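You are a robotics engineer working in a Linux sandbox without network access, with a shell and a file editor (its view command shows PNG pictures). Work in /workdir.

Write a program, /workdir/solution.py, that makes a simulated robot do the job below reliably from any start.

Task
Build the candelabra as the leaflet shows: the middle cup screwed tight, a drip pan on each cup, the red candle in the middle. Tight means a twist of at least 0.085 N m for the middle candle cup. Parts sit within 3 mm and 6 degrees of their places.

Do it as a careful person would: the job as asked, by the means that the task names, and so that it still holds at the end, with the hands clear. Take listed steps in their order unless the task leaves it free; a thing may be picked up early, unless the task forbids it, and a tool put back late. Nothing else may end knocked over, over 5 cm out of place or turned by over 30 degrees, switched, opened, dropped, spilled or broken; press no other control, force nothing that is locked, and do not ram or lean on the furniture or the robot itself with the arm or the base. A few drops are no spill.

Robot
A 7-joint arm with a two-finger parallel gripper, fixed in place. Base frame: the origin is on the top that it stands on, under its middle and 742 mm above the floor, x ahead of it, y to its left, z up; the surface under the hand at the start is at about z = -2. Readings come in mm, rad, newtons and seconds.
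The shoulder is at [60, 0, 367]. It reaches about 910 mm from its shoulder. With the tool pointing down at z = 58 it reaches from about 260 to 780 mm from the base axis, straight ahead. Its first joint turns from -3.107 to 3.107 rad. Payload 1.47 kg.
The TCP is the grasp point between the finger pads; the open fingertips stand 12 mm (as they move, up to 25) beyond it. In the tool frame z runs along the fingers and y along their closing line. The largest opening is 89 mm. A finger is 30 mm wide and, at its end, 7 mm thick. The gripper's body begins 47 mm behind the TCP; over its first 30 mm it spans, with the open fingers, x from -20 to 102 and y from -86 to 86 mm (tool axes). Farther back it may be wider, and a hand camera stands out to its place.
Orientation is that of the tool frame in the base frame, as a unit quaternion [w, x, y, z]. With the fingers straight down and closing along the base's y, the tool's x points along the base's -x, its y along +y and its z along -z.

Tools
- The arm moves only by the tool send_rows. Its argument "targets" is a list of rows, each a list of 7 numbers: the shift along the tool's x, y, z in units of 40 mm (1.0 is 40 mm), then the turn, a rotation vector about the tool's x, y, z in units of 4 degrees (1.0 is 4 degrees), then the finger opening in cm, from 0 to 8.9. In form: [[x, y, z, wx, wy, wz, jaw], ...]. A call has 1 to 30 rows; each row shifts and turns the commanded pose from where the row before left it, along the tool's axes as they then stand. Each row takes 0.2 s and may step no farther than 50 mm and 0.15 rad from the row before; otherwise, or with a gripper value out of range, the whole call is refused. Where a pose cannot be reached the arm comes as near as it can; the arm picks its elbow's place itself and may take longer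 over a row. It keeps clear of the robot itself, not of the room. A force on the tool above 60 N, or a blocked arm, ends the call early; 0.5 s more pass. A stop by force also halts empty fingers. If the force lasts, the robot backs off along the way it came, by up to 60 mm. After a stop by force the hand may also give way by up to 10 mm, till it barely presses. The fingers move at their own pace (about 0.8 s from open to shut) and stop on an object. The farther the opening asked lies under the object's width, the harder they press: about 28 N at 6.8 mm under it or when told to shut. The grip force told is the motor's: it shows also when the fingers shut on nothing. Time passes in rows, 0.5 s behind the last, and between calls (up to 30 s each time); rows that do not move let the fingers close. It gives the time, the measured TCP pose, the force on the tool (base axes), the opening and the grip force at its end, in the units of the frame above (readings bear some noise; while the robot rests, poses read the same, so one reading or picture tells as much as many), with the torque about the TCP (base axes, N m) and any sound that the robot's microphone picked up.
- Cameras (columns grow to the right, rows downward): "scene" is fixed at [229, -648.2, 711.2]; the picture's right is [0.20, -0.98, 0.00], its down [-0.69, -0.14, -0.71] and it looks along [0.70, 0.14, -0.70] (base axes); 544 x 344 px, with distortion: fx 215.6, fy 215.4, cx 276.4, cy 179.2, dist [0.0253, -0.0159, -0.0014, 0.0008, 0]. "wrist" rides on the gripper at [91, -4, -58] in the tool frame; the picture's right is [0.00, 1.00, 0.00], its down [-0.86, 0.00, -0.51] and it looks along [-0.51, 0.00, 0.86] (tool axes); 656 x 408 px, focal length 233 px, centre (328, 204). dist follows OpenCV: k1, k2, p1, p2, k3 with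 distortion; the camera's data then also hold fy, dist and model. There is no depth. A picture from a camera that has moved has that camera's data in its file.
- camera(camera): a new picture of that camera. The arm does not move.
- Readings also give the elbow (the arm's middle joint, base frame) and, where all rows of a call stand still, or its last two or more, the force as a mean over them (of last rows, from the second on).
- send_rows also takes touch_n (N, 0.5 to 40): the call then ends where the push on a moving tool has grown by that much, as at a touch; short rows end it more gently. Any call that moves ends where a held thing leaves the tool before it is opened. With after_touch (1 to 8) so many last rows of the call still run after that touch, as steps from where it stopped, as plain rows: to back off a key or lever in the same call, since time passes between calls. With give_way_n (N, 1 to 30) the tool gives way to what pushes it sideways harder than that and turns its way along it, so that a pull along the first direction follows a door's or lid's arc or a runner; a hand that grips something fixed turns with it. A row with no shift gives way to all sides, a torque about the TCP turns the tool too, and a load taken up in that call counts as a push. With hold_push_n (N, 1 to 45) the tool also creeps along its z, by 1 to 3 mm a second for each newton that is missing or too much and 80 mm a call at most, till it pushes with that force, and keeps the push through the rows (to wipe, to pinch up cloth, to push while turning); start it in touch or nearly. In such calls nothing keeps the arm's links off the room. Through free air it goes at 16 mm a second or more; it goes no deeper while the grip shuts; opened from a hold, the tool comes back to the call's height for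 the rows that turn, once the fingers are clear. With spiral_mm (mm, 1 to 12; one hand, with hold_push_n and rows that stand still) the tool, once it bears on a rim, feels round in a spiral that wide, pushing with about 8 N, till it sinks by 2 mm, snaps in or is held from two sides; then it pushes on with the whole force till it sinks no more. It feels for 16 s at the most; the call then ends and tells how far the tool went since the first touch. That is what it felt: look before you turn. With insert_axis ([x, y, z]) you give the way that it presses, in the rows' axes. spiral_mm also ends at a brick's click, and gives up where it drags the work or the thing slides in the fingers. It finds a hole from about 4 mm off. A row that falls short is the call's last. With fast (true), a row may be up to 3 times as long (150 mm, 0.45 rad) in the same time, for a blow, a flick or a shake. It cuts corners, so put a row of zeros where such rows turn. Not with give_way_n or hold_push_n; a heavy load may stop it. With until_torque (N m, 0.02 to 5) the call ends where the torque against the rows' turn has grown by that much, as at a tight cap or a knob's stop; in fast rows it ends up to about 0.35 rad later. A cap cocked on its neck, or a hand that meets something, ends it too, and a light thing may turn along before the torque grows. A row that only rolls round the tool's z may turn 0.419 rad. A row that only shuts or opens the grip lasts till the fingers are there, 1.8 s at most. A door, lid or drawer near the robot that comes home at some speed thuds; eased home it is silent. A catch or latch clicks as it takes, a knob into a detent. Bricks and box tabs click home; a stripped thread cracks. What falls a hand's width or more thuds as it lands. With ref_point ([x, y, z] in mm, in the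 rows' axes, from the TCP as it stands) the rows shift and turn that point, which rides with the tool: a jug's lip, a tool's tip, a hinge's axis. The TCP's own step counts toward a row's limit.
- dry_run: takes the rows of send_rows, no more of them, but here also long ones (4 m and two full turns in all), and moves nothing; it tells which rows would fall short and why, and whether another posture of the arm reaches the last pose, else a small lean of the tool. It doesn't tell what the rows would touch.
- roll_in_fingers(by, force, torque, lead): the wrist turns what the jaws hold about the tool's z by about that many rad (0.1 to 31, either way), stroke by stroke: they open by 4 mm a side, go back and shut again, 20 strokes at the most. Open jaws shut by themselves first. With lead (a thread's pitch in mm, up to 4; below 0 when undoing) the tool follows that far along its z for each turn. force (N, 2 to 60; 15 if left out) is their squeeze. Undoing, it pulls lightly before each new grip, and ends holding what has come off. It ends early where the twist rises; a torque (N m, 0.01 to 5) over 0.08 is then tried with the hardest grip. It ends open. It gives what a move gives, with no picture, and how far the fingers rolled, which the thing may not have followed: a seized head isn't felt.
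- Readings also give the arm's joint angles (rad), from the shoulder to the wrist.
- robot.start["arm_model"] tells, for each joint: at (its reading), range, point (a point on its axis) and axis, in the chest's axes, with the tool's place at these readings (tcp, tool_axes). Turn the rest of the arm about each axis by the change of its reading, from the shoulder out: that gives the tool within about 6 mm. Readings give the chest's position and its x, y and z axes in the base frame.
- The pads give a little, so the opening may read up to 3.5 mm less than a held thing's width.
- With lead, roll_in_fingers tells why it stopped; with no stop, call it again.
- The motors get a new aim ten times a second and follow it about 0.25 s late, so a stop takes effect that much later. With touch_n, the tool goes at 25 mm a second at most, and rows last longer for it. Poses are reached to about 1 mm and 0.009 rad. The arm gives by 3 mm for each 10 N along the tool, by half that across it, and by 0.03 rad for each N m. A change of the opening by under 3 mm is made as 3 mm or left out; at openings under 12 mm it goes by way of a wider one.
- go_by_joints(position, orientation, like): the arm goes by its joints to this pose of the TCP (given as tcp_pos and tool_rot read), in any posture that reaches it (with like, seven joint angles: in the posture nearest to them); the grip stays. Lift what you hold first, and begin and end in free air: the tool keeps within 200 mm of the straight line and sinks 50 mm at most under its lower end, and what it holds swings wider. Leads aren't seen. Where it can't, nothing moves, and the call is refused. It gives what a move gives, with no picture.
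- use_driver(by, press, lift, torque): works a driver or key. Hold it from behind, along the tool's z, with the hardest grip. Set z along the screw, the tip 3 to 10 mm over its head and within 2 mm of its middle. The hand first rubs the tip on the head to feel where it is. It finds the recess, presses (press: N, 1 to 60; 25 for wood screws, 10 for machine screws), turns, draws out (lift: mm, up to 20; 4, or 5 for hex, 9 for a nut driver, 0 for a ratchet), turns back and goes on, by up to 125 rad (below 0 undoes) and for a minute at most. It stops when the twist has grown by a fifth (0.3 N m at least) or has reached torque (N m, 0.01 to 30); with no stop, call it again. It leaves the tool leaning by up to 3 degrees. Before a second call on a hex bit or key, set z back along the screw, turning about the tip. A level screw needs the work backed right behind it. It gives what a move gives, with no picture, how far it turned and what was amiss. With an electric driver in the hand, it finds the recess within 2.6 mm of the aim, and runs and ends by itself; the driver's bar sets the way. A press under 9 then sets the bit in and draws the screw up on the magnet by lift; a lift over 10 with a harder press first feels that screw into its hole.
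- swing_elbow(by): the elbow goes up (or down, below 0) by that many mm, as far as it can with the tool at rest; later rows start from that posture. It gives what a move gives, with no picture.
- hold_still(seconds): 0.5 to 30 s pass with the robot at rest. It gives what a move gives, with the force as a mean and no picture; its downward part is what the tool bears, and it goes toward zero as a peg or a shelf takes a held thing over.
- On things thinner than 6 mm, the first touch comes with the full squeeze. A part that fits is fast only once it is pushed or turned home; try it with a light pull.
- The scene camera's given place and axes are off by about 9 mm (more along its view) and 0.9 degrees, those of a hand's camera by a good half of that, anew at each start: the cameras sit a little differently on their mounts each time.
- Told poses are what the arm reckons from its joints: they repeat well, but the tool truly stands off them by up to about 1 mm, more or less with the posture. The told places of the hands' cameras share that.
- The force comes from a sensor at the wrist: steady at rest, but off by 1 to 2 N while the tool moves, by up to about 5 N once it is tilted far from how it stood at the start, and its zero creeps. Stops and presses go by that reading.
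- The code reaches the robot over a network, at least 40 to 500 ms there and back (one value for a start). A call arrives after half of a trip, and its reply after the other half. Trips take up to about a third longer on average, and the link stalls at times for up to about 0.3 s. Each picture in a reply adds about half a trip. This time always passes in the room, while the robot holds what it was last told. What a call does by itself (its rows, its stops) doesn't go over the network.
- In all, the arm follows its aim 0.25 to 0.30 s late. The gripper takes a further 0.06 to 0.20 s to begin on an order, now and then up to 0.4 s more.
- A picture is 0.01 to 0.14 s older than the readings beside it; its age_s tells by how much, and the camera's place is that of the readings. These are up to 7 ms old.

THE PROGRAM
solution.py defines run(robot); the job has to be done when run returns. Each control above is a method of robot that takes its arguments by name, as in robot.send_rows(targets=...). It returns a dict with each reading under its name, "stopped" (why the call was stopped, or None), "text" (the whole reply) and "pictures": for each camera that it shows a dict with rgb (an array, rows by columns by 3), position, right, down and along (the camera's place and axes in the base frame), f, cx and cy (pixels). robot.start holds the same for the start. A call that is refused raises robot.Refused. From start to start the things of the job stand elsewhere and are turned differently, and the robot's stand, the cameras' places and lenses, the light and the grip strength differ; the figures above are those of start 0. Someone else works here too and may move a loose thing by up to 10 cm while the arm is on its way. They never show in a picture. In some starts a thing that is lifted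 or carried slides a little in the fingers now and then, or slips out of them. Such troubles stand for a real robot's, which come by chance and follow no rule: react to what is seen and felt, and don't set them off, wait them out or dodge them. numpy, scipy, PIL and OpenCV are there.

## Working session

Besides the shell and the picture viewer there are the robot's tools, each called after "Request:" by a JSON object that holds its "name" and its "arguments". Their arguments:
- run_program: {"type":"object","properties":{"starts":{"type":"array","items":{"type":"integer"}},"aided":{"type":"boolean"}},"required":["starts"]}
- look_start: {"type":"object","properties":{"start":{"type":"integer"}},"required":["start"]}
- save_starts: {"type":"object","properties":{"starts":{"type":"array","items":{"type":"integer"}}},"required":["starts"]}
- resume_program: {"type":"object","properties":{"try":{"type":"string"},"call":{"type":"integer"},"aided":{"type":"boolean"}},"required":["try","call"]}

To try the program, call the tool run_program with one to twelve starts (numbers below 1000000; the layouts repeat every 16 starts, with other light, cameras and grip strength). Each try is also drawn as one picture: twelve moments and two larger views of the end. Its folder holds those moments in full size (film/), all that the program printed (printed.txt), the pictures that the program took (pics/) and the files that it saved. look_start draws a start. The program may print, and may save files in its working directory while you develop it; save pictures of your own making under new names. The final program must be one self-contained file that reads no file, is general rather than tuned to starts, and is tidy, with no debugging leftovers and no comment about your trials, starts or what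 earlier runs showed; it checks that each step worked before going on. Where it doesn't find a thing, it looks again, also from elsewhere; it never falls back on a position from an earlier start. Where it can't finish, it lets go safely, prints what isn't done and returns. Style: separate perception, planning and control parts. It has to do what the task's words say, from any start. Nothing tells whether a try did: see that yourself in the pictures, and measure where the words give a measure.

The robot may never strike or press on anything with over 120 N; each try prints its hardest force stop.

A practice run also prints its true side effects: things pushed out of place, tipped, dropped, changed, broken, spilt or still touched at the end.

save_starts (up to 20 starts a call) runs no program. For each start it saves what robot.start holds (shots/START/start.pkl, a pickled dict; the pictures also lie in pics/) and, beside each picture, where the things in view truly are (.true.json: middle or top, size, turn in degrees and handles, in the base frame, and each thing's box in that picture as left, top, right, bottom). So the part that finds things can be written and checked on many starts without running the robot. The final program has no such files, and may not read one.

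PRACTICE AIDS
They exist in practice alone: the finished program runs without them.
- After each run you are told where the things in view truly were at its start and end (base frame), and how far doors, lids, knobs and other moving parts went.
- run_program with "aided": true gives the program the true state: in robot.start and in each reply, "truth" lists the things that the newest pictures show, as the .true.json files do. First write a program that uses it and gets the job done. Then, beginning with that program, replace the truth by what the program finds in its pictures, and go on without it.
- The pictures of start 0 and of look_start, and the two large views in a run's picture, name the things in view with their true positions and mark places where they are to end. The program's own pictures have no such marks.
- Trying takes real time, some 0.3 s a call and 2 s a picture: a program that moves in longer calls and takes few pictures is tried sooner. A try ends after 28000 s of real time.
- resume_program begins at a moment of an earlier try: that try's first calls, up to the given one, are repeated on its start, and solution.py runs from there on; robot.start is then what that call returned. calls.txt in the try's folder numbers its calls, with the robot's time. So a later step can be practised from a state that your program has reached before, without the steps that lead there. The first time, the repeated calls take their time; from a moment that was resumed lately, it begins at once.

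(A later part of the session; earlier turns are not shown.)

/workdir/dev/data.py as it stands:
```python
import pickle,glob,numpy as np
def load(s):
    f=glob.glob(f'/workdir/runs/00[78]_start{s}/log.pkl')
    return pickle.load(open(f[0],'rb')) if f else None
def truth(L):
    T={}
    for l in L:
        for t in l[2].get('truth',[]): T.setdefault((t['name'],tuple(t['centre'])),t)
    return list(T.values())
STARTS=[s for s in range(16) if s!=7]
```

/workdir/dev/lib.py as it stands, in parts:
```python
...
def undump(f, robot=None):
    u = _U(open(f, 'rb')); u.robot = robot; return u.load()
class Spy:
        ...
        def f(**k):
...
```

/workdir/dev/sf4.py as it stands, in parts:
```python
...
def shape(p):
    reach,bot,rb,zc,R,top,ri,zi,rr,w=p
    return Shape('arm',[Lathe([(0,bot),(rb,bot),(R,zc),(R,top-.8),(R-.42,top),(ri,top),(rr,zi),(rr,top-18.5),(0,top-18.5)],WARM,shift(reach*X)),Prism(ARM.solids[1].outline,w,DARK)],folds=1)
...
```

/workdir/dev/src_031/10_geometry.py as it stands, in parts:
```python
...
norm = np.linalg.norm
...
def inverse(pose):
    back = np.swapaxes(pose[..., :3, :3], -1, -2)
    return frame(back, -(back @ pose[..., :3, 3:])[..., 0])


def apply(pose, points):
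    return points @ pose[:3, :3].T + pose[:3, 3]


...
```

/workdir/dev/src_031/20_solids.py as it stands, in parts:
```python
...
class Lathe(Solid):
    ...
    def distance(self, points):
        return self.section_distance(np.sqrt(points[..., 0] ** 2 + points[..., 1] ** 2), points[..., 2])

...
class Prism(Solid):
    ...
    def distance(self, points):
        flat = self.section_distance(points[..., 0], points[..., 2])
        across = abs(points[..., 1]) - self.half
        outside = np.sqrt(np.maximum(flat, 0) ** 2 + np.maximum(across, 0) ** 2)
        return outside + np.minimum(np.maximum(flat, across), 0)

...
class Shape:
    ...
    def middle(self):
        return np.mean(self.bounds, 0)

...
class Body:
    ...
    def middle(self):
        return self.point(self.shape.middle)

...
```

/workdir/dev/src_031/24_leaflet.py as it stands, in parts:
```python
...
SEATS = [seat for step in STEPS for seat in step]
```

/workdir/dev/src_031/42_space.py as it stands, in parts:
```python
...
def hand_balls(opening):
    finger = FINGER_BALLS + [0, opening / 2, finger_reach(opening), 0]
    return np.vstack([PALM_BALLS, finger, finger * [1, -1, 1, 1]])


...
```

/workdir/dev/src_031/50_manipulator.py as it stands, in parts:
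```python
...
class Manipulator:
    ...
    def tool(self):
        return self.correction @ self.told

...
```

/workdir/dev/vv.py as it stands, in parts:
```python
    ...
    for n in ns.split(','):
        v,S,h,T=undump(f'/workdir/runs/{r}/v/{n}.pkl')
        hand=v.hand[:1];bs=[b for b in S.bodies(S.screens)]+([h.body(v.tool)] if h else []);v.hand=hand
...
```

```bash
cd /workdir && cat src/42_space.py src/44_grasps.py
```

```text
def packed(low, high, radius, spacing):
    """Balls (x, y, z, radius) that fill a box."""
    inner = np.add(low, radius), np.subtract(high, radius)
    centres = grid(*[np.linspace(a, b, int(np.ceil((b - a) / spacing)) + 1) for a, b in zip(*inner)])
    return np.c_[centres, np.full(len(centres), radius)]


FINGER_BALLS = np.vstack([
    packed((-15.5, 0, -1), (15.5, 7.3, 0), 0.5, 10),
    packed((-15.5, 0, -41), (15.5, 7.5, -1), 3.75, 7),
    packed((-8, 6, -41), (8, 14, -11), 4, 8),
    *[packed((-15, 0, z - 9), (15, y, z + 9), 9, 12) for y, z in ((22, -47), (36, -58), (49, -69))]])
CAMERA_PLACE = np.array([90, -4, -58])
PALM_BALLS = np.vstack([
    packed((-27, -52, -85), (27, 52, -46), 12, 15),
    packed((-40, -54, -160), (40, 54, -80), 28, 26),
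    packed((-62, -20, -123), (-22, 20, -83), 20, 20),
    packed(CAMERA_PLACE - (26, 24, 48), CAMERA_PLACE + (26, 24, 10), 14, 15),
    [(x, 0, z, 20) for x, z in ((45, -115), (62, -103))],
    [(0, 0, z, 50) for z in (-180, -210, -240, -270)]])


@cache
def hand_balls(opening):
    finger = FINGER_BALLS + [0, opening / 2, finger_reach(opening), 0]
    return np.vstack([PALM_BALLS, finger, finger * [1, -1, 1, 1]])


@cache
def outermost_balls(opening):
    """Those of the hand's balls that can be the first to meet a plane."""
    balls = hand_balls(opening)
    directions = unit(grid(np.linspace(-3, 3, 25), np.linspace(-1, 1, 9), [1]))
    return balls[np.unique((directions @ balls[:, :3].T + balls[:, 3]).argmax(1))]


def body_balls(body):
    return np.pad(body.surface[::2], ((0, 0), (0, 1)))


def lean_costs(tools):
    """Prefers a tool that points straight down; rules out one that lies flat or closes up and down."""
    lean = np.arccos(np.clip(-tools[..., 2, 2], -1, 1))
    cant, camera_down = abs(tools[..., 2, 1]), np.maximum(-tools[..., 2, 0], 0)
    return np.where((lean < rad(85)) & (cant < 0.8), lean ** 2 + lean ** 8 / 8 + 0.3 * camera_down + 2 * cant, np.inf)


def open_way(tools, way, lengthwise=False):
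    """A way by which open fingers come off a part without brushing it: the nearest to this one, or along themselves."""
    closing = tools[..., :3, 1]
    return norm(way) * unit(-tools[..., :3, 2] if lengthwise else way - dot(way, closing)[..., None] * closing)


class Space:
    """Measures how much room is left between the robot and the things round it."""

    AMPLE, LEAST = 25.0, 3.0

    def __init__(self, kinematics, table, obstacles, shunned=()):
        self.kinematics, self.table, self.obstacles, self.shunned = kinematics, table, obstacles, shunned

    def gaps(self, centres, radii):
        """For each set of balls, its distance from the nearest obstacle. The table, being well known, counts double."""
        gaps = np.minimum(2 * (centres[..., 2] - radii - self.table), self.AMPLE)
        middles = centres.mean(1)
        extents = (norm(centres[0] - middles[0], axis=1) + radii).max() + self.AMPLE
        for body in self.obstacles:
            sets = np.flatnonzero(norm(middles - body.middle, axis=1) < extents + body.radius)
            offsets = centres[sets] - body.middle
            near, ball = np.nonzero(np.einsum("npi,npi->np", offsets, offsets) < (body.radius + radii + self.AMPLE) ** 2)
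            if len(near):
                index = sets[near], ball
                gaps[index] = np.minimum(gaps[index], body.distance(centres[index]) - radii[ball])
        return gaps.min(1)

    def tool_gaps(self, tools, balls):
        return self.gaps(apply_each(tools, balls[:, :3]), balls[:, 3]) if len(tools) else np.zeros(0)

    def arm_gaps(self, joints):
        return self.gaps(*self.kinematics.balls(joints)) if len(joints) else np.zeros(0)

    @classmethod
    def crowding(cls, gaps):
        return np.where(gaps < cls.LEAST, np.inf, 1.5 * ramp(gaps, 14, cls.LEAST) ** 2)

    def misgivings(self, tools):
        """A cost for poses like those at which something has gone wrong."""
        scales = np.array([0.9, 0.9, 0.9, 50])
        return sum(2.5 * np.exp(-(((tools - pose) / scales) ** 2).sum((-1, -2))) for pose in self.shunned)

    def rough_costs(self, tools, opening):
        """A quick lower bound on the shaft costs, by the lean, the table and the arm's length alone."""
        costs = np.where(self.kinematics.within_reach(tools), lean_costs(tools), np.inf)
        free, balls = np.isfinite(costs), outermost_balls(opening)
        heights = tools[free][:, 2] @ np.c_[balls[:, :3], np.ones(len(balls))].T - balls[:, 3]
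        costs[free] += self.crowding(2 * (heights.min(1) - self.table))
        return costs

    def shaft_costs(self, tools, way, openings, lengthwise=False):
        """How hard it is to work at these poses, and to come and go by this straight way."""
        gaps = np.where(np.isfinite(self.rough_costs(tools, openings[0])), self.AMPLE, 0)
        for share, is_open in ((0, True), (0, False), (0.3, True), (0.5, False), (1, True), (1, False)):
            free = gaps >= self.LEAST
            moved = shift(share * (open_way(tools[free], way, lengthwise) if is_open else way)) @ tools[free]
            gaps[free] = np.minimum(gaps[free], self.tool_gaps(moved, hand_balls(openings[is_open])))
        costs = self.crowding(gaps) + lean_costs(tools) + self.misgivings(tools)
        free = np.isfinite(costs)
        if free.any():
            near, reached = self.kinematics.solve(tools[free])
            worst = self.posture_costs(near, reached)
            for offset in [way] + [open_way(tools[free], way, True)] * lengthwise:
                far, reached = self.kinematics.solve(shift(offset) @ tools[free], near, 8)
                worst = np.maximum(worst, self.posture_costs(far, reached & (abs(far - near).max(1) < 0.9)))
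            costs[free] += worst
        return costs

    def posture_costs(self, joints, usable):
        return np.where(usable, self.kinematics.strain(joints) + self.crowding(self.arm_gaps(joints) - 6), np.inf)

    def sweep(self, start, goal, balls):
        """The room round the hand and the room round the arm along a straight way through joint space."""
        joints = self.kinematics.between(start, goal)
        return np.array([self.tool_gaps(self.kinematics.forward(joints), balls), self.arm_gaps(joints)])

    def climb(self, joints, balls, level):
        """A posture with the hand above this level, on the way to which it comes near nothing new; None if there is none."""
        tool = self.kinematics.forward(joints[None])[0]
        lift = level - (apply(tool, balls[:, :3])[:, 2] - balls[:, 3]).min()
        if lift < 2:
            return joints
        slants = np.vstack([ORIGIN, -tool[:3, 2] * [1, 1, 0], 0.6 * heading(np.arange(6) * np.pi / 3)])
        postures = self.kinematics.solve(shift(lift * (Z + slants)) @ tool, joints, 10)[0]
        postures[:, 6] = (wrap(postures[:, 6] - joints[6]) + joints[6]).clip(self.kinematics.low[6], self.kinematics.high[6])
        for posture in postures:
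            gaps = self.sweep(joints, posture, balls)
            if (gaps.min(1) >= np.minimum(gaps[:, 0] - 1.5, 8)).all():
                return posture
        return None

    def route(self, start, goal, balls, floor):
        """Two postures, over the start and over the goal, between which the hand can cruise above this floor."""
        if self.sweep(goal, goal, balls).min() < 1:
            return None
        airspace = Space(self.kinematics, floor, self.obstacles)
        for level in floor + np.array([15, 40, 70, 110, 160, 220]):
            up, down = (self.climb(end, balls, level) for end in (start, goal))
            if up is not None and down is not None:
                gaps = airspace.sweep(up, down, balls)
                if (gaps.min(1) >= np.clip(gaps[:, [0, -1]].min(1) - 3, self.LEAST, 20)).all():
                    return up, down
        return None
FINGER_ROOM, SCANT_ROOM = 16.0, 7.0


class Grasps:
    """The ways in which the hand can take a part by one grip.

    poses: the tool in the part's frame, as (kinds, copies by the part's symmetry, 4, 4).
    """

    DEPTH_COSTS = {4.5: 0.9, 7: 0.45, 11: 0.15, 16: 0.0}
    SIDE_COSTS = {0: 0.0, -6: 0.25, 6: 0.25, -10.5: 0.6, 10.5: 0.6}

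    def __init__(self, part, grip):
        self.grip, self.width = grip, part.scale * grip.width
        self.openings = self.width, self.width + FINGER_ROOM
        tilt, depth, side = grid(rad(np.arange(-180, 180, 10)), list(self.DEPTH_COSTS), list(self.SIDE_COSTS)).T
        place = frame(grip.place[:3, :3], part.scale * grip.place[:3, 3])
        poses = place @ turn(np.outer(tilt, Y)) @ DOWN @ shift(np.outer(side, X) + np.outer(depth - finger_reach(self.width), Z))
        balls = hand_balls(self.width)
        gaps = part.at(np.eye(4)).distance(apply_each(poses, balls[:, :3])) - balls[:, 3]
        fits = (gaps.min(1) > -1.2) & (gaps[:, :len(PALM_BALLS)].min(1) > 8)
        self.poses = spins(part.shape.folds) @ poses[fits, None]
        self.costs = grip.cost + np.array([self.DEPTH_COSTS[d] + self.SIDE_COSTS[s] for d, s in zip(depth, side)])[fits]
        patches, radii = pad_contacts(part.at(np.eye(4)), poses[fits], self.width)
        held = inverse(poses[fits])
        self.costs += 0.3 * ramp(radii, 12.5, 6.5)
        self.leverage = abs(np.cross(held[:, :3, 3] - patches, held[:, :3, 2])[:, 1]) / np.maximum(radii, 1)
        self.camera_x = self.poses[:, 0, 0] @ (*CAMERA_PLACE, 1)
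        self.coaxial = (abs(self.poses[:, 0, :2, 2:]) < 1e-6).all((1, 2))

    def gripped_pose(self, part, skew):
        """The pose into which fingers that come so much askew turn the part on the table as they close."""
        return turned_about(part.pose, skew * Z, part.point(self.grip.place[:3, 3]))

    def costs_for(self, goals):
        """The cup has to be held along its axis to be screwed on.

        An arm has to be held firmly, or a push on its tenon swivels it, and so that the stem does not hide it.
        """
        shape = goals.seats[0].shape if goals.seats else None
        if shape is CUP:
            return np.where(self.coaxial, self.costs, np.inf)
        if shape is ARM:
            return np.where(self.camera_x > 0, self.costs + 4 * ramp(self.leverage, 2.5, 4.5) + 2 * ramp(self.camera_x, 15, 0), np.inf)
        return self.costs


class Manner:
    """How the fingers come to a part: with so much room, lengthwise or by the way by which they take it out."""

    def __init__(self, way, room, lengthwise):
        self.way, self.room, self.lengthwise = way, room, lengthwise


class Pick:
    """How to take a part: its pose once gripped, the tool's pose in its frame, the manner, and where it can then go."""

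    def __init__(self, pose, grasp, grip, manner, goals, cost):
        self.pose, self.grasp, self.grip, self.manner, self.goals, self.cost = pose, grasp, grip, manner, goals, cost


class Goals:
    """Poses at any of which a part may be put, coming down from so high above them."""

    def __init__(self, poses, height, costs=0.0, seats=None):
        self.poses, self.height, self.seats = np.asarray(poses), height, seats
        self.costs = np.broadcast_to(costs, len(poses))


class Planner:
    """Chooses grasps, places and viewpoints that the arm can reach without touching anything."""

    HOVER, SEATING_WEIGHT = 55.0, 3.0

    def __init__(self, kinematics, scene):
        self.kinematics, self.scene = kinematics, scene
        self.known_grasps, self.shunned = {}, []
        self.random = np.random.default_rng(0)

    def space(self, without=()):
        return Space(self.kinematics, self.scene.table, self.scene.obstacles(without), self.shunned)

    def grasps(self, shape):
        if shape not in self.known_grasps:
            self.known_grasps[shape] = [Grasps(Body(shape, scale=self.scene.foot.scale), grip) for grip in shape.grips]
        return self.known_grasps[shape]

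    def squared_up(self, part):
        """A round part with its y axis level and, if it stands upright, with its x axis pointing away from the robot."""
        if part.shape.folds != ROUND:
            return part
        across = np.cross(Z, part.axis if abs(part.axis[2]) < 0.97 else part.position - self.kinematics.shoulder)
        return part.at(axes_frame(across, part.axis, part.position))

    def seat_goals(self, seats):
        return Goals([self.scene.seat_pose(seat) for seat in seats], self.scene.foot.scale * seats[0].gates[0] + self.HOVER, seats=seats)

    def way_out(self, part, direction, space):
        """The shortest move in this direction that frees the part; None if it would run into something or graze the work."""
        lengths = np.arange(0, 181, 5)
        moves = np.outer(lengths, direction)
        gaps = space.tool_gaps(shift(moves), body_balls(part))
        from_work = part.distance(self.scene.work.surface - moves[:, None]).min(1)
        passable = np.logical_and.accumulate((gaps > min(gaps[0], 1) - 2.5) & (from_work > min(from_work[0], 8) - 2))
        free = passable & (gaps > 10) & (lengths > self.HOVER)
        return moves[free.argmax()] if free.any() else None

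    def brushes(self, part, tools, width, manner):
        """Whether the open fingers would brush the part on their way to or from these poses."""
        alone, way = Space(self.kinematics, -np.inf, [part]), open_way(tools, unit(manner.way), manner.lengthwise)
        lengths = [0] * (manner.room > FINGER_ROOM) + [8, 20, 35]
        gaps = [alone.tool_gaps(shift(length * way) @ tools, hand_balls(width + manner.room)) for length in lengths]
        return np.min(gaps, 0) < 0.2 * min(manner.room, FINGER_ROOM)

    def way_off(self, part, tool, width, height):
        """The move by which the opened fingers leave a part."""
        return open_way(tool, height * Z, self.brushes(part, tool[None], width, Manner(Z, FINGER_ROOM, False))[0])

    def taking_costs(self, part, tools, width, manner, space):
        costs = space.shaft_costs(tools, manner.way, (width, width + manner.room), manner.lengthwise)
        free = np.isfinite(costs)
        costs[free] += np.where(self.brushes(part, tools[free], width, manner), np.inf, 2 * (manner.room < FINGER_ROOM))
        return costs

    def putting_costs(self, poses, goals, openings, space):
        """For each kind of grasp, the cost of the best among a few of its most promising goals."""
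        tools = (goals.poses[:, None] @ poses[:, None]).reshape(len(poses), -1, 4, 4)
        extra = np.repeat(goals.costs, poses.shape[1])
        camera_outward = dot(heading(self.kinematics.azimuth(tools[..., :3, 3])), tools[..., :3, 0])
        promise = space.rough_costs(tools, openings[0]) + extra + (camera_outward < -0.6)
        chosen = np.argsort(promise + self.random.uniform(0, 1, promise.shape), axis=1)[:, :max(8, 160 // len(poses))]
        tools = tools[np.arange(len(poses))[:, None], chosen]
        return (space.shaft_costs(tools, goals.height * Z, openings) + extra[chosen]).min(1)

    def batches(self, part, goals, space, skew=0.0):
        """The kinds of grasp that may do, in batches, each with a lower bound on its cost; the most promising first."""
        batches = []
        for grasps in self.grasps(part.shape):
            taking = space.rough_costs(grasps.gripped_pose(part, skew) @ grasps.poses, grasps.width)
            bounds = grasps.costs_for(goals) + taking.min(1)
            kinds = np.flatnonzero(np.isfinite(bounds))
            copies = grasps.poses[kinds, ::max(part.shape.folds // (8 if goals.seats else 2), 1)]
            putting = space.rough_costs(goals.poses[:, None, None] @ copies, grasps.width)
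            bounds[kinds] += (putting.min(2) + goals.costs[:, None]).min(0)
            kinds = kinds[np.argsort(bounds[kinds])][:np.isfinite(bounds[kinds]).sum()]
            size = 240 // max(part.shape.folds, 8)
            batches += [(bounds[kinds[first]], grasps, kinds[first:first + size]) for first in range(0, len(kinds), size)]
        return sorted(batches, key=lambda batch: batch[0])

    def best_pick(self, part, goals, manner, batches, space, skew):
        """Goes through the batches until none that is left can do much better than the best so far."""
        best, patience = None, 8
        for bound, grasps, kinds in batches:
            patience -= best is not None
            if best and (best.cost < bound + 0.5 or not patience):
                break
            pose = grasps.gripped_pose(part, skew)
            taking = self.taking_costs(part, pose @ grasps.poses[kinds], grasps.width, manner, space)
            costs = grasps.costs_for(goals)[kinds] + taking.min(1)
            free = costs < (best.cost if best else np.inf)
            if free.any():
                costs[free] += self.putting_costs(grasps.poses[kinds[free]], goals, grasps.openings, space)
            if costs.min() < (best.cost if best else np.inf):
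                kind = costs.argmin()
                best = Pick(pose, grasps.poses[kinds[kind], taking[kind].argmin()], grasps.grip, manner, goals, costs[kind])
        return best

    def manners(self, part, space, skew):
        """The manners in which the part might be taken, the plainest first."""
        slants = unit(heading(self.kinematics.azimuth(part.middle) + rad([180, 120, 240, 60, 300])) + 0.8 * Z)
        rooms = (FINGER_ROOM + 24, FINGER_ROOM + 12) if skew else (FINGER_ROOM, SCANT_ROOM)
        for direction in [Z, *slants]:
            if (way := self.way_out(part, direction, space)) is not None:
                for room, lengthwise in itertools.product(rooms, (False, True)):
                    yield Manner(way, room, lengthwise)

    def pick(self, part, goals, skew=0.0):
        """A good way to take the part so that it can be put at one of the goals; None if there is none."""
        space = self.space([part])
        batches = self.batches(part, goals, space, skew)[:60]
        manners = itertools.islice(self.manners(part, space, skew), 2 if goals.seats else 8)
        return next(filter(None, (self.best_pick(part, goals, manner, batches, space, skew) for manner in manners)), None)

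    def room_beside_arms(self, part):
        """How far the mounted arms will be from the part and from the hand, which leans back to reach a far one."""
        lean = 170 * ramp(self.kinematics.radius(part.middle), 720, 850) * heading(self.kinematics.azimuth(part.middle))
        return self.scene.distance_from_arms(np.linspace(part.middle, part.middle - lean, 8)).min()

    def under_arms(self, shape):
        """The loose parts that mounted parts of this shape would keep the hand from, but for the one that goes in first."""
        first, needed = min(self.scene.lying(shape), key=self.room_beside_arms), {ARM: 48, PAN: 36}.get(shape, 0)
        return [part for part in self.scene.loose if needed and part is not first and self.room_beside_arms(part) < needed]

    def free_spots(self, part):
        """A few open places on the table, and how poor each is."""
        scene, across = self.scene, np.arange(-450, 451, 15)
        spots = scene.foot.position + grid(across, across, [0])
        spots = spots[np.all([scene.on_table(spots + 0.5 * part.radius * step) for step in (X, Y, -X, -Y)], 0)]
        room = np.min([body.distance(spots + height * Z) for body in scene.obstacles([part]) for height in (12, 70)], 0)
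        from_arms = scene.distance_from_arms(spots)
        costs = (2 * ramp(room - 0.8 * part.radius, 70, 0) ** 2 + abs(self.kinematics.radius(spots) - 480) / 200
                 + ramp(from_arms, 110, 30) + 3 * (from_arms < 55) + norm(spots - part.middle, axis=1) / 1000)
        costs[room < 0.5 * part.radius + 10] = np.inf
        for _ in range(6):
            if np.isfinite(costs).any():
                spot = spots[costs.argmin()]
                yield spot, costs.min() / 2
                costs[norm(spots - spot, axis=1) < 60] = np.inf

    def onward_costs(self, part, poses):
        """What it would cost to take the part to its seat from each of these poses, which are all of one rest."""
        seats, best = self.scene.open_seats(), self.random.uniform(9.5, 10.5, len(poses)) + 2.5 * angle_between(poses[0, :3, 2], Z)
        if not seats or seats[0].shape is not part.shape:
            return 0 * best
        goals, space = self.seat_goals(seats), self.space([part])
        nearby = part.at(frame(poses[0, :3, :3], [450, 0, poses[0, 2, 3]]))
        for _, grasps, kinds in self.batches(nearby, goals, space)[:6]:
            seating = grasps.costs_for(goals)[kinds] + self.putting_costs(grasps.poses[kinds], goals, grasps.openings, space)
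            promise = seating[:, None] + space.rough_costs(nearby.pose @ grasps.poses[kinds], grasps.width)
            for kind, copy in zip(*np.unravel_index(np.argsort(promise, axis=None)[:16:5], promise.shape)):
                if (better := promise[kind, copy] < best).any():
                    taking = space.shaft_costs(poses[better] @ grasps.poses[kinds[kind], copy], self.HOVER * Z, grasps.openings)
                    best[better] = np.minimum(best[better], seating[kind] + taking)
        return best

    def rest_goals(self, part, rest, rank):
        """The poses in which the part can be left on the table in this rest."""
        lifted = shift(-np.r_[part.at(rest).middle[:2], part.at(rest).surface[:, 2].min()]) @ rest
        turns = spins(1 if part.shape.folds == ROUND and abs(rest[2, 2]) > 0.99 else 12)
        entries = [(shift(spot) @ turn(self.kinematics.azimuth(spot) * Z) @ spin @ lifted, poorness)
                   for spot, poorness in self.free_spots(part) for spin in turns]
        poses, costs = np.array([pose for pose, _ in entries]), np.array([poorness for _, poorness in entries])
        free = Space(self.kinematics, -np.inf, self.scene.obstacles([part])).tool_gaps(poses, body_balls(part.at(np.eye(4)))) > 12
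        if not free.any():
            return None
        return Goals(poses[free], self.HOVER, 2 * rank + costs[free] + self.SEATING_WEIGHT * self.onward_costs(part, poses[free]))

    def pick_to_put_down(self, part):
        """The best way to move the part to an open place, from where it will be handy to take; an arm askew if need be."""
        places = [goals for rank, rest in enumerate(part.shape.stances) if (goals := self.rest_goals(part, rest, rank))]
        for skew in rad([0, 15, -15, 30, -30, 45, -45] if part.shape is ARM else [0]):
            if picks := [pick for goals in places if (pick := self.pick(part, goals, skew))]:
                return min(picks, key=lambda pick: pick.cost)
        return None

    def choose_pick(self, part, seats, urgency):
        """Straight to a seat, unless that is awkward and the part can first be set down handier."""
        direct = self.pick(part, self.seat_goals(seats)) if seats else None
        if direct and direct.cost < 3.5 + urgency:
            return direct
        aside = self.pick_to_put_down(part)
        return aside if not direct or aside and aside.cost + urgency < self.SEATING_WEIGHT * direct.cost else direct

    def placing(self, hold, goals, joints):
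        """The cost of the best goal for the held part, its index, and which of its symmetric turns to give the part."""
        held, width = hold.part, hold.width
        turns = spins(held.shape.folds)
        tools = (goals.poses[:, None] @ turns @ inverse(held.pose)).reshape(-1, 4, 4)
        costs = np.repeat(goals.costs, len(turns)) + self.space().shaft_costs(tools, goals.height * Z, (width, width + FINGER_ROOM))
        costs += 0.05 * abs(self.kinematics.first_guess(tools)[:, 6] - joints[6])
        goal, spin = divmod(costs.argmin(), len(turns))
        return costs.min(), goal, turns[spin]

    def resting_place(self, hold, tool, joints):
        """A pose on the table for the held part: in one of its rests if possible, else as the hand holds it."""
        as_held = [frame((pose @ hold.part.pose)[:3, :3]) for pose in (DOWN, tool)]
        least, best = np.inf, None
        for rank, rest in enumerate([*hold.part.shape.stances, *as_held]):
            if (best is None or rank < len(hold.part.shape.stances)) and (goals := self.rest_goals(hold.body(tool), rest, rank)):
                cost, goal, spin = self.placing(hold, goals, joints)
                if cost < least:
                    least, best = cost, goals.poses[goal] @ spin
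        return best

    def viewpoints(self, point, mount, balls, joints, eyes, nearest):
        """Postures from which the camera sees the point from another side than from these eyes, the best first."""
        side, lean, roll, distance = grid(rad([0, 90, 180, 270]), rad([0, 20, 45]), rad(np.arange(0, 360, 30)),
                                          nearest * np.array([1, 1.3, 1.7])).T
        distinct = (side == 0) | (lean == rad(20))
        tools = leaning(self.kinematics.azimuth(point) + side, lean, roll)[distinct]
        along = (tools @ mount)[:, :3, 2]
        places = point - distance[distinct, None] * along
        tools[:, :3, 3] = places - (tools @ mount)[:, :3, 3]
        costs = (2 * distance / nearest + 0.3 * lean)[distinct] + ramp(-along[:, 2], 0.88, 1)
        for eye in eyes:
            costs += 3 * ramp(angle_between(places - point, eye - point), rad(48), 0)
        for body in self.scene.near(point):
            if body.distance(point[None])[0] > 12:
                costs += 2 * body.crossed(places, along, 0, norm(places - point, axis=1), -6)
        space = self.space()
        free = space.tool_gaps(tools, balls) >= Space.AMPLE
        postures, reached = self.kinematics.solve(tools[free])
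        reached &= space.arm_gaps(postures) >= Space.AMPLE
        postures, costs = postures[reached], (costs + space.misgivings(tools))[free][reached]
        return postures[np.argsort(costs + 0.5 * self.kinematics.strain(postures) + 0.1 * abs(postures - joints).sum(1))]
```

```bash
cd /workdir/dev && timeout 200 python3 vv.py 031_start46:156,157 && echo ok
```

```text
ok
```

View /workdir/dev/a.png

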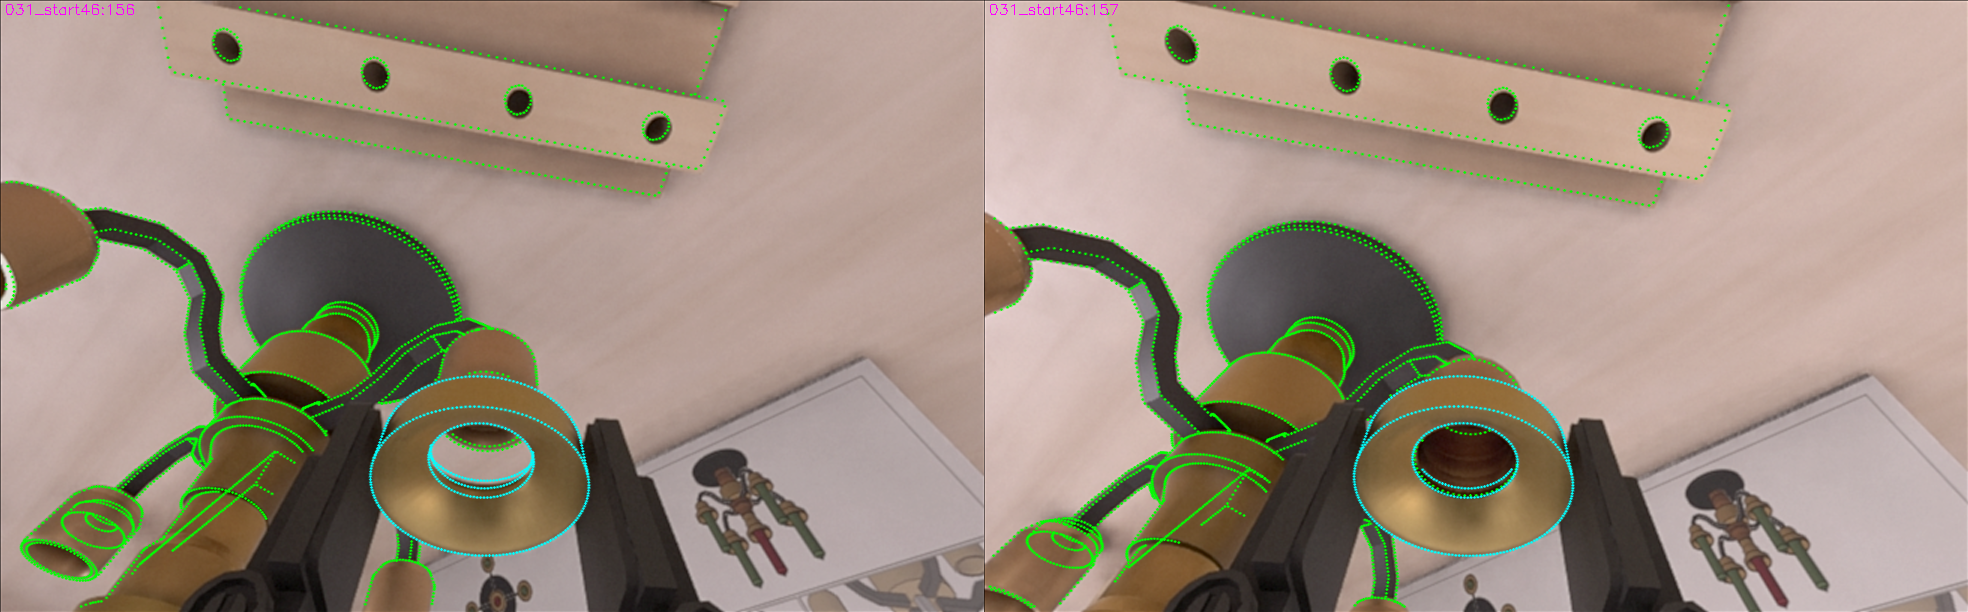

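```bash
cd /workdir/dev && cat > t35.py <<'E'
from tools import *
lib.log=lambda *a:0
for n in (156,157):
    v,S,h,T=undump(f'/workdir/runs/031_start46/v/{n}.pkl')
    seat=[s for s in SEATS if s.name=='drip pan on the middle cup'][0];p=S.mounted[seat]
    loc=apply(inverse(v.tool),p.surface)
    print(n,'pan middle in tool frame',apply(inverse(v.tool),p.middle[None]),'bounds',loc.min(0),loc.max(0),'opening',v.opening)
    b=hand_balls(round(v.opening));d=p.distance(apply(v.tool,b[:,:3]))-b[:,3];i=d.argmin();print('  model gap',d[i],'ball',b[i])
E
timeout 200 python3 t35.py; grep -n "def finger_reach" -A14 ../src/*.py | head -40; ls ../runs/031_start46/ ../runs/031_start46/film; sed -n 750,757p ../runs/031_start46/calls.txt | cut -c1-250
```

```text
156 pan middle in tool frame [[-53.38 -85.76  -7.1 ]] bounds [ -78.68 -110.85  -15.87] [-28.28 -60.71   1.47] opening 50.4
  model gap 31.501633706932054 ball [ -6.   -52.   -35.38   9.  ]
157 pan middle in tool frame [[-54.35 -85.8  -23.68]] bounds [ -79.65 -110.89  -32.46] [-29.25 -60.75 -15.12] opening 50.4
  model gap 22.77482955401807 ball [ -6.   -65.   -46.38   9.  ]
../src/22_parts.py:110:def finger_reach(opening):
../src/22_parts.py-111-    """How far the fingertips stand beyond the TCP."""
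../src/22_parts.py-112-    return np.sqrt(55.0 ** 2 - (opening / 2 - 9) ** 2) - 30.0
../src/22_parts.py-113-
../src/22_parts.py-114-
../src/22_parts.py-115-def pad_contacts(part, tools, width):
../src/22_parts.py-116-    """For each pose of the tool: the middle of the patch in which the pads meet the part (tool frame), and its radius."""
../src/22_parts.py-117-    pads = grid(np.linspace(-14, 14, 11), [0.7 - width / 2, width / 2 - 0.7], finger_reach(width) - np.linspace(1.5, 36, 13))
../src/22_parts.py-118-    touching = (part.distance(apply_each(tools, pads)) < 0) + 1e-6 * (norm(pads[:, ::2], axis=1) < 3)
../src/22_parts.py-119-    weights = touching / touching.sum(1, keepdims=True)
../src/22_parts.py-120-    middles = weights @ (pads * [1, 0, 1])
../src/22_parts.py-121-    return middles, np.sqrt(abs(weights @ dot(pads[:, ::2], pads[:, ::2]) - dot(middles, middles)))
../src/22_parts.py-122-
../src/22_parts.py-123-
../src/22_parts.py-124-def fingers_at(tool, opening):
../runs/031_start46/:
calls.txt
film
film.png
log.txt
pics
printed.txt
solution.py
v

../runs/031_start46/film:
00_0s.png
01_46s.png
02_133s.png
03_266s.png
04_414s.png
05_638s.png
06_875s.png
07_1078s.png
08_1391s.png
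09_1904s.png
10_2344s.png
11_2791s.png
750 1469.2 s send_rows
751 1470.3 s hold_still
752 1470.4 s camera
753 1472.7 s send_rows
754 1477.4 s send_rows
755 1478.5 s hold_still
756 1478.6 s camera
757 1480.0 s send_rows
```

```bash
cd /workdir/dev && cat > t36.py <<'E'
from tools import *
import glob,os
lib.log=lambda *a:0
for r in sys.argv[1:]:
    N=len([f for f in os.listdir(f'/workdir/runs/{r}/v') if f[0].isdigit()]);prev=None
    for n in range(100,N):
        try: v,S,h,T=undump(f'/workdir/runs/{r}/v/{n}.pkl')
        except Exception as e: print(r,n,repr(e));break
        pans=[np.array(t['centre']) for t in T if 'pan' in t['name']]
        ft=[np.array(t['centre']) for t in T if 'foot' in t['name']]
        if not ft: continue
        hi=sorted([(round(norm((p-ft[0])[:2])),round(p[2])) for p in pans if p[2]>100 and norm((p-ft[0])[:2])<115])
        if prev is not None and len(hi)<len(prev[0]) : print(r,n,'held',h.part.shape.name if h else None,'prev',prev,'now',hi,len(pans),[p.round().tolist() for p in pans],'tool',v.tool[:3,3].round())
        prev=hi,len(pans)
E
timeout 500 python3 t36.py 024_start3 025_start24 031_start46 | cut -c1-400; grep -n "STEPS" -B22 -A3 ../src/22_parts.py | sed -n 1,60p
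```

```text
025_start24 196 held green candle prev ([(1, 169), (96, 126), (98, 126), (100, 122)], 4) now [(1, 169), (99, 126), (100, 122)] 4 [[352.0, -218.0, 4.0], [540.0, -79.0, 169.0], [639.0, -70.0, 122.0], [549.0, -177.0, 126.0]] tool [406. -70. 246.]
031_start46 157 held drip pan prev ([(1, 176), (99, 148)], 4) now [(101, 132)] 4 [[520.0, -94.0, 31.0], [583.0, -80.0, 132.0], [259.0, 379.0, 7.0], [235.0, 50.0, 7.0]] tool [583. -80. 152.]
```

```bash
cd /workdir && cat src/22_parts.py src/24_leaflet.py; grep -n "does not sit\|SEAT drip" runs/024_start3/log.txt | cut -c1-200 | head -20
```

```text
DARK, WARM, GREEN, RED, PLAIN = range(5)


def square(half):
    return [(-half, -half), (half, -half), (half, half), (-half, half)]


def pitches(*degrees):
    return [turn(rad(angle) * Y) for angle in degrees]


def spins(count):
    return turn(np.outer(np.arange(count) * 2 * np.pi / count, Z))


def round_grips(point, width, cost=0.0, folds=ROUND):
    """The grips round an upright cylinder that the part's symmetry does not repeat."""
    return [Grip(shift(point) @ spin, width, cost, "yz") for spin in spins(ROUND)[:ROUND // folds]]


def end_grips(height, radius):
    """The grips on both ends of a round part that lies on its side."""
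    place = shift([radius, 0, height / 2]) @ axes_frame(Z, X)
    return [Grip(place @ spin, height, 1.0) for spin in spins(2)]


def bar_grips(x, z, slope, cost):
    """The grips on an arm's square bar where it has this slope: by its flat sides, or across them."""
    place = shift([x, 0, z]) @ turn(rad(90 - slope) * Y)
    return [*[Grip(place @ spin, BAR_WIDTH, cost) for spin in spins(4)[::2]],
            *[Grip(place @ spin, BAR_WIDTH - 0.6, cost + 1.5, "xy") for spin in spins(4)[1::2]]]


# The kit's measures are given for a foot 120 wide; the kit's scale is measured at run time.
FOOT_RIM, FOOT_TOP, STEM_TOP, STUD_TOP = 7.8, 15.0, 118.0, 133.3
FOOT = Shape("foot", [
    Lathe([(0, 0), (59.6, 0), (59.6, FOOT_RIM - 1.2), (58.4, FOOT_RIM), (17, FOOT_TOP), (0, FOOT_TOP)], DARK),
    box((-3.9, -3.9, 3), (3.9, 3.9, STEM_TOP), PLAIN),
    Lathe([(0, STEM_TOP - 1), (3, STEM_TOP - 1), (3, STUD_TOP - 1.6), (1.6, STUD_TOP), (0, STUD_TOP)], PLAIN)],
    folds=4)

COLUMN = Shape("column", [Lathe(
    [(5.7, 1.5), (7.2, 0), (16.3, 0), (16.3, 4.9), (14.1, 7.9), (17.15, 15.7), (17.15, 25.9), (14.1, 33.7),
     (16.3, 36.7), (16.3, 41.6), (7.2, 41.6), (5.7, 40.1)], WARM)],
    rests=pitches(0, 90), grips=round_grips(22 * Z, 34.3) + end_grips(41.6, 8))

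HUB_TOP, SOCKET_RADIUS, SOCKET_DEPTH = 27.75, 16.95, 26.5
SOCKETS = spins(4) @ shift([SOCKET_RADIUS, 0, HUB_TOP])
HUB = Shape("hub", [Lathe([(0, 0), (26, 0), (26, HUB_TOP), (0, HUB_TOP)], WARM)],
            [Mark(square(4.0), PLAIN, place) for place in (shift(HUB_TOP * Z), *SOCKETS)],
            rests=pitches(0, 90, 180), tilts=pitches(108), grips=round_grips(19 * Z, 52, folds=4), folds=4)

ARM_REACH, ARM_CUP_TOP, CUP_DEPTH, BAR_WIDTH = 73.0, 59.4, 18.8, 7.4
CUP_WALL = np.array([(13.9, -19.3), (13.9, -1.2), (13.38, 0), (11.6, 0), (10.55, -3.4), (10.55, -CUP_DEPTH), (0, -CUP_DEPTH)])
ARM = Shape("arm", [
    Lathe([(0, 36), (11.6, 36), *CUP_WALL + [0, ARM_CUP_TOP]], WARM, shift(ARM_REACH * X)),
    Prism([(18.2, 26.5), (26.3, 20.9), (35.1, 9.0), (50.1, 3.6), (65.0, 9.5), (74.6, 22.8), (76.4, 36.4),
           (69.7, 37.3), (68.1, 25.3), (60.7, 15.1), (50.0, 10.9), (39.3, 14.8), (31.0, 25.8), (20.2, 33.3),
           (-3.8, 33.3), (-3.8, 1), (-2.8, 0), (2.8, 0), (3.8, 1), (3.8, 26.5)], BAR_WIDTH, DARK)],
    rests=pitches(52, 20) + [turn(rad(-7.5) * Y) @ turn(side * np.pi / 2 * X) for side in (-1, 1)],
    grips=[*bar_grips(14, 29.9, 0, 0), *bar_grips(33, 17.6, -53, 0.2), *bar_grips(45, 9.1, -20, 0.4),
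           *bar_grips(67, 18.2, 54, 1.5), *bar_grips(0, 17, 90, 1.5), *round_grips((ARM_REACH, 0, 50), 27.8, 1.2, 1)], folds=1)
BAR_OVER_HUB = 7.8

COLLAR = Shape("collar", [Lathe(
    [(5.65, 0), (21.2, 0), (21.2, 8.6), (17.35, 8.6), (13.6, 14.9), (13.05, 28.95), (5.65, 28.95)], WARM)],
    rests=pitches(0, 110, 180), tilts=pitches(35), grips=round_grips(8 * Z, 42.4) + round_grips(10.5 * Z, 42.4, 2.5))

THREAD_PITCH, TIGHT = 1.0, 0.085
CUP = Shape("middle cup", [Lathe(
    [(0, 11), (3.4, 11), (3.4, 0), (11.8, 0), (11.8, 12.3), *CUP_WALL + [0, 35.4]], WARM)],
    rests=pitches(0, 86, 180), tilts=pitches(115), grips=round_grips(26 * Z, 27.8) + end_grips(35.4, 4))

PAN_RECESS = 4.4
PAN = Shape("drip pan", [Lathe(
    [(14.5, 0), (17.3, 0), (22.65, 5.2), (22.65, 14.2), (11.75, 7.0), (11.75, PAN_RECESS), (14.5, PAN_RECESS)], WARM)],
    rests=pitches(0, 90, 180), tilts=pitches(30, 102), grips=round_grips(10 * Z, 45.3) + round_grips(6 * Z, 45.3, 2.5))

GREEN_CANDLE, RED_CANDLE = CANDLES = [
    Shape(name, [Lathe([(0, 0), (10.1, 0), (10.1, 100.6), (5.8, 106.4), (0, 106.4)], colour)],
          rests=pitches(0, 90), grips=round_grips(80 * Z, 20.2) + round_grips(58 * Z, 20.2, 0.1))
    for name, colour in (("green candle", GREEN), ("red candle", RED))]

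BLOCK_HOLES = np.outer(44.4 * np.arange(-2, 3), X) + 4.4 * Z
BLOCK = Shape("candle block", [box((-112, -24, 0), (112, 24, 27), PLAIN)], folds=2)
SLEEVE = Shape("block round a candle", [Lathe([(0, 0), (22, 0), (22, 27), (0, 27)])])

RACK_HOLES = np.array([(0, 50.1 * place, 36.6) for place in (-1.5, -0.5, 0.5, 1.5)])
RACK = Shape("rack", [Prism(
    [(-29, 0), (91, 0), (91, 7.4), (55.7, 7.4), (55.7, 13.1), (42.5, 13.1), (42.5, 7.4), (11.5, 7.4),
     (11.5, 36.6), (-11.5, 36.6), (-11.5, 7.4), (-29, 7.4)], 192.5, PLAIN)],
    [Mark(4.8 * heading(np.arange(8) * np.pi / 4)[:, :2], PLAIN, shift(hole)) for hole in RACK_HOLES], folds=1)

LEAFLET_WIDTH, LEAFLET_TOP, LEAFLET_LEAN = 400.0, 262.0, 0.532
LEAFLET = Shape("leaflet", [Prism([(0, 0), (-139, LEAFLET_TOP), (-147, LEAFLET_TOP), (-190, 0)], LEAFLET_WIDTH)])

STAND = Body(Shape("robot's stand", [
    box((-140, -125, 0), (140, 217, 102)),
    box((-132, 148, 0), (-78, 202, 800)),
    Lathe([(0, 0), (70, 0), (70, 280), (100, 300), (100, 430), (0, 430)], None, shift(60 * X))]))

WIDE_OPEN = 88.8
FINGER = Shape("finger", [
    box((-15.45, 2.4, -41), (15.45, 7.3, -1.65), DARK),
    box((-14.65, 0.1, -40), (14.65, 2.9, -1.05), DARK),
    box((-7.8, 6, -41), (7.8, 14, -11), DARK),
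    Prism([(4, -75), (50, -75), (16, -36), (-0.8, -36), (-0.8, -43)], 33, None, turn(np.pi / 2 * Z))])


def finger_reach(opening):
    """How far the fingertips stand beyond the TCP."""
    return np.sqrt(55.0 ** 2 - (opening / 2 - 9) ** 2) - 30.0


def pad_contacts(part, tools, width):
    """For each pose of the tool: the middle of the patch in which the pads meet the part (tool frame), and its radius."""
    pads = grid(np.linspace(-14, 14, 11), [0.7 - width / 2, width / 2 - 0.7], finger_reach(width) - np.linspace(1.5, 36, 13))
    touching = (part.distance(apply_each(tools, pads)) < 0) + 1e-6 * (norm(pads[:, ::2], axis=1) < 3)
    weights = touching / touching.sum(1, keepdims=True)
    middles = weights @ (pads * [1, 0, 1])
    return middles, np.sqrt(abs(weights @ dot(pads[:, ::2], pads[:, ::2]) - dot(middles, middles)))


def fingers_at(tool, opening):
    place = shift([0, opening / 2, finger_reach(opening)])
    return compound("fingers", [Body(FINGER, tool @ turn(side * Z) @ place) for side in (0, np.pi)], tool)
class Seat:
    """A part's place on the part that carries it, and the heights above it at which it can catch."""

    def __init__(self, name, shape, carrier, place, gates):
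        self.name, self.shape, self.carrier, self.place, self.gates = name, shape, carrier, place, gates


def leaflet_steps():
    """The seats of the candelabra, step by step; within a step their order is free."""
    def on_stem(shape, height):
        return Seat(shape.name, shape, None, shift(height * Z), [STUD_TOP - height, max(STEM_TOP - height, 0)])

    def in_cups(shape, cups, depth, gates):
        return [Seat(f"{shape.name} on the {cup.name}", shape, cup, shift(mouths[cup.shape] - depth * Z), gates)
                for cup in cups]

    mouths = {ARM: np.array([ARM_REACH, 0, ARM_CUP_TOP]), CUP: CUP.height * Z}
    hub_height = FOOT_TOP + COLUMN.height
    collar_height = hub_height + HUB_TOP + BAR_OVER_HUB
    hub, cup = on_stem(HUB, hub_height), on_stem(CUP, collar_height + COLLAR.height)
    arms = [Seat(f"{which} arm", ARM, hub, socket @ shift(-SOCKET_DEPTH * Z), [SOCKET_DEPTH])
            for which, socket in zip(("first", "second", "third", "fourth"), SOCKETS)]
    candle_gates = [CUP_DEPTH + 3, CUP_DEPTH]
    return [[on_stem(COLUMN, FOOT_TOP)], [hub], arms, [on_stem(COLLAR, collar_height)], [cup],
            in_cups(PAN, [*arms, cup], PAN_RECESS, [PAN_RECESS]),
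            in_cups(GREEN_CANDLE, arms, CUP_DEPTH, candle_gates), in_cups(RED_CANDLE, [cup], CUP_DEPTH, candle_gates)]


STEPS = leaflet_steps()
SEATS = [seat for step in STEPS for seat in step]
1064:[662] SEAT drip pan on the middle cup 2 share=0.81 misfit=0.30 off=[ 0.44  0.47 -0.35] deg=0.5 | drip pan err=[ 0.72  0.07 -0.12] tilt=0 yaw=-114.0
1136:[705] SEAT drip pan on the second arm 2 None
1143:[708] SEAT drip pan on the second arm 3 None
1150:[711] SEAT drip pan on the second arm 4 None
1151:[711] confirm SETBACK the drip pan on the second arm does not sit in its place
1268:[787] SEAT drip pan on the first arm 2 share=0.80 misfit=0.39 off=[ 0.18 -0.7  -0.59] deg=0.7 
1378:[852] SEAT drip pan on the second arm 2 share=0.78 misfit=0.45 off=[-0.2  -0.36 -0.99] deg=1.0 
1489:[917] SEAT drip pan on the fourth arm 2 share=0.81 misfit=0.95 off=[-1.76  0.45  1.37] deg=1.8 
1496:[920] SEAT drip pan on the fourth arm 3 share=0.79 misfit=0.55 off=[-1.24 -0.27 -0.41] deg=1.2 
```

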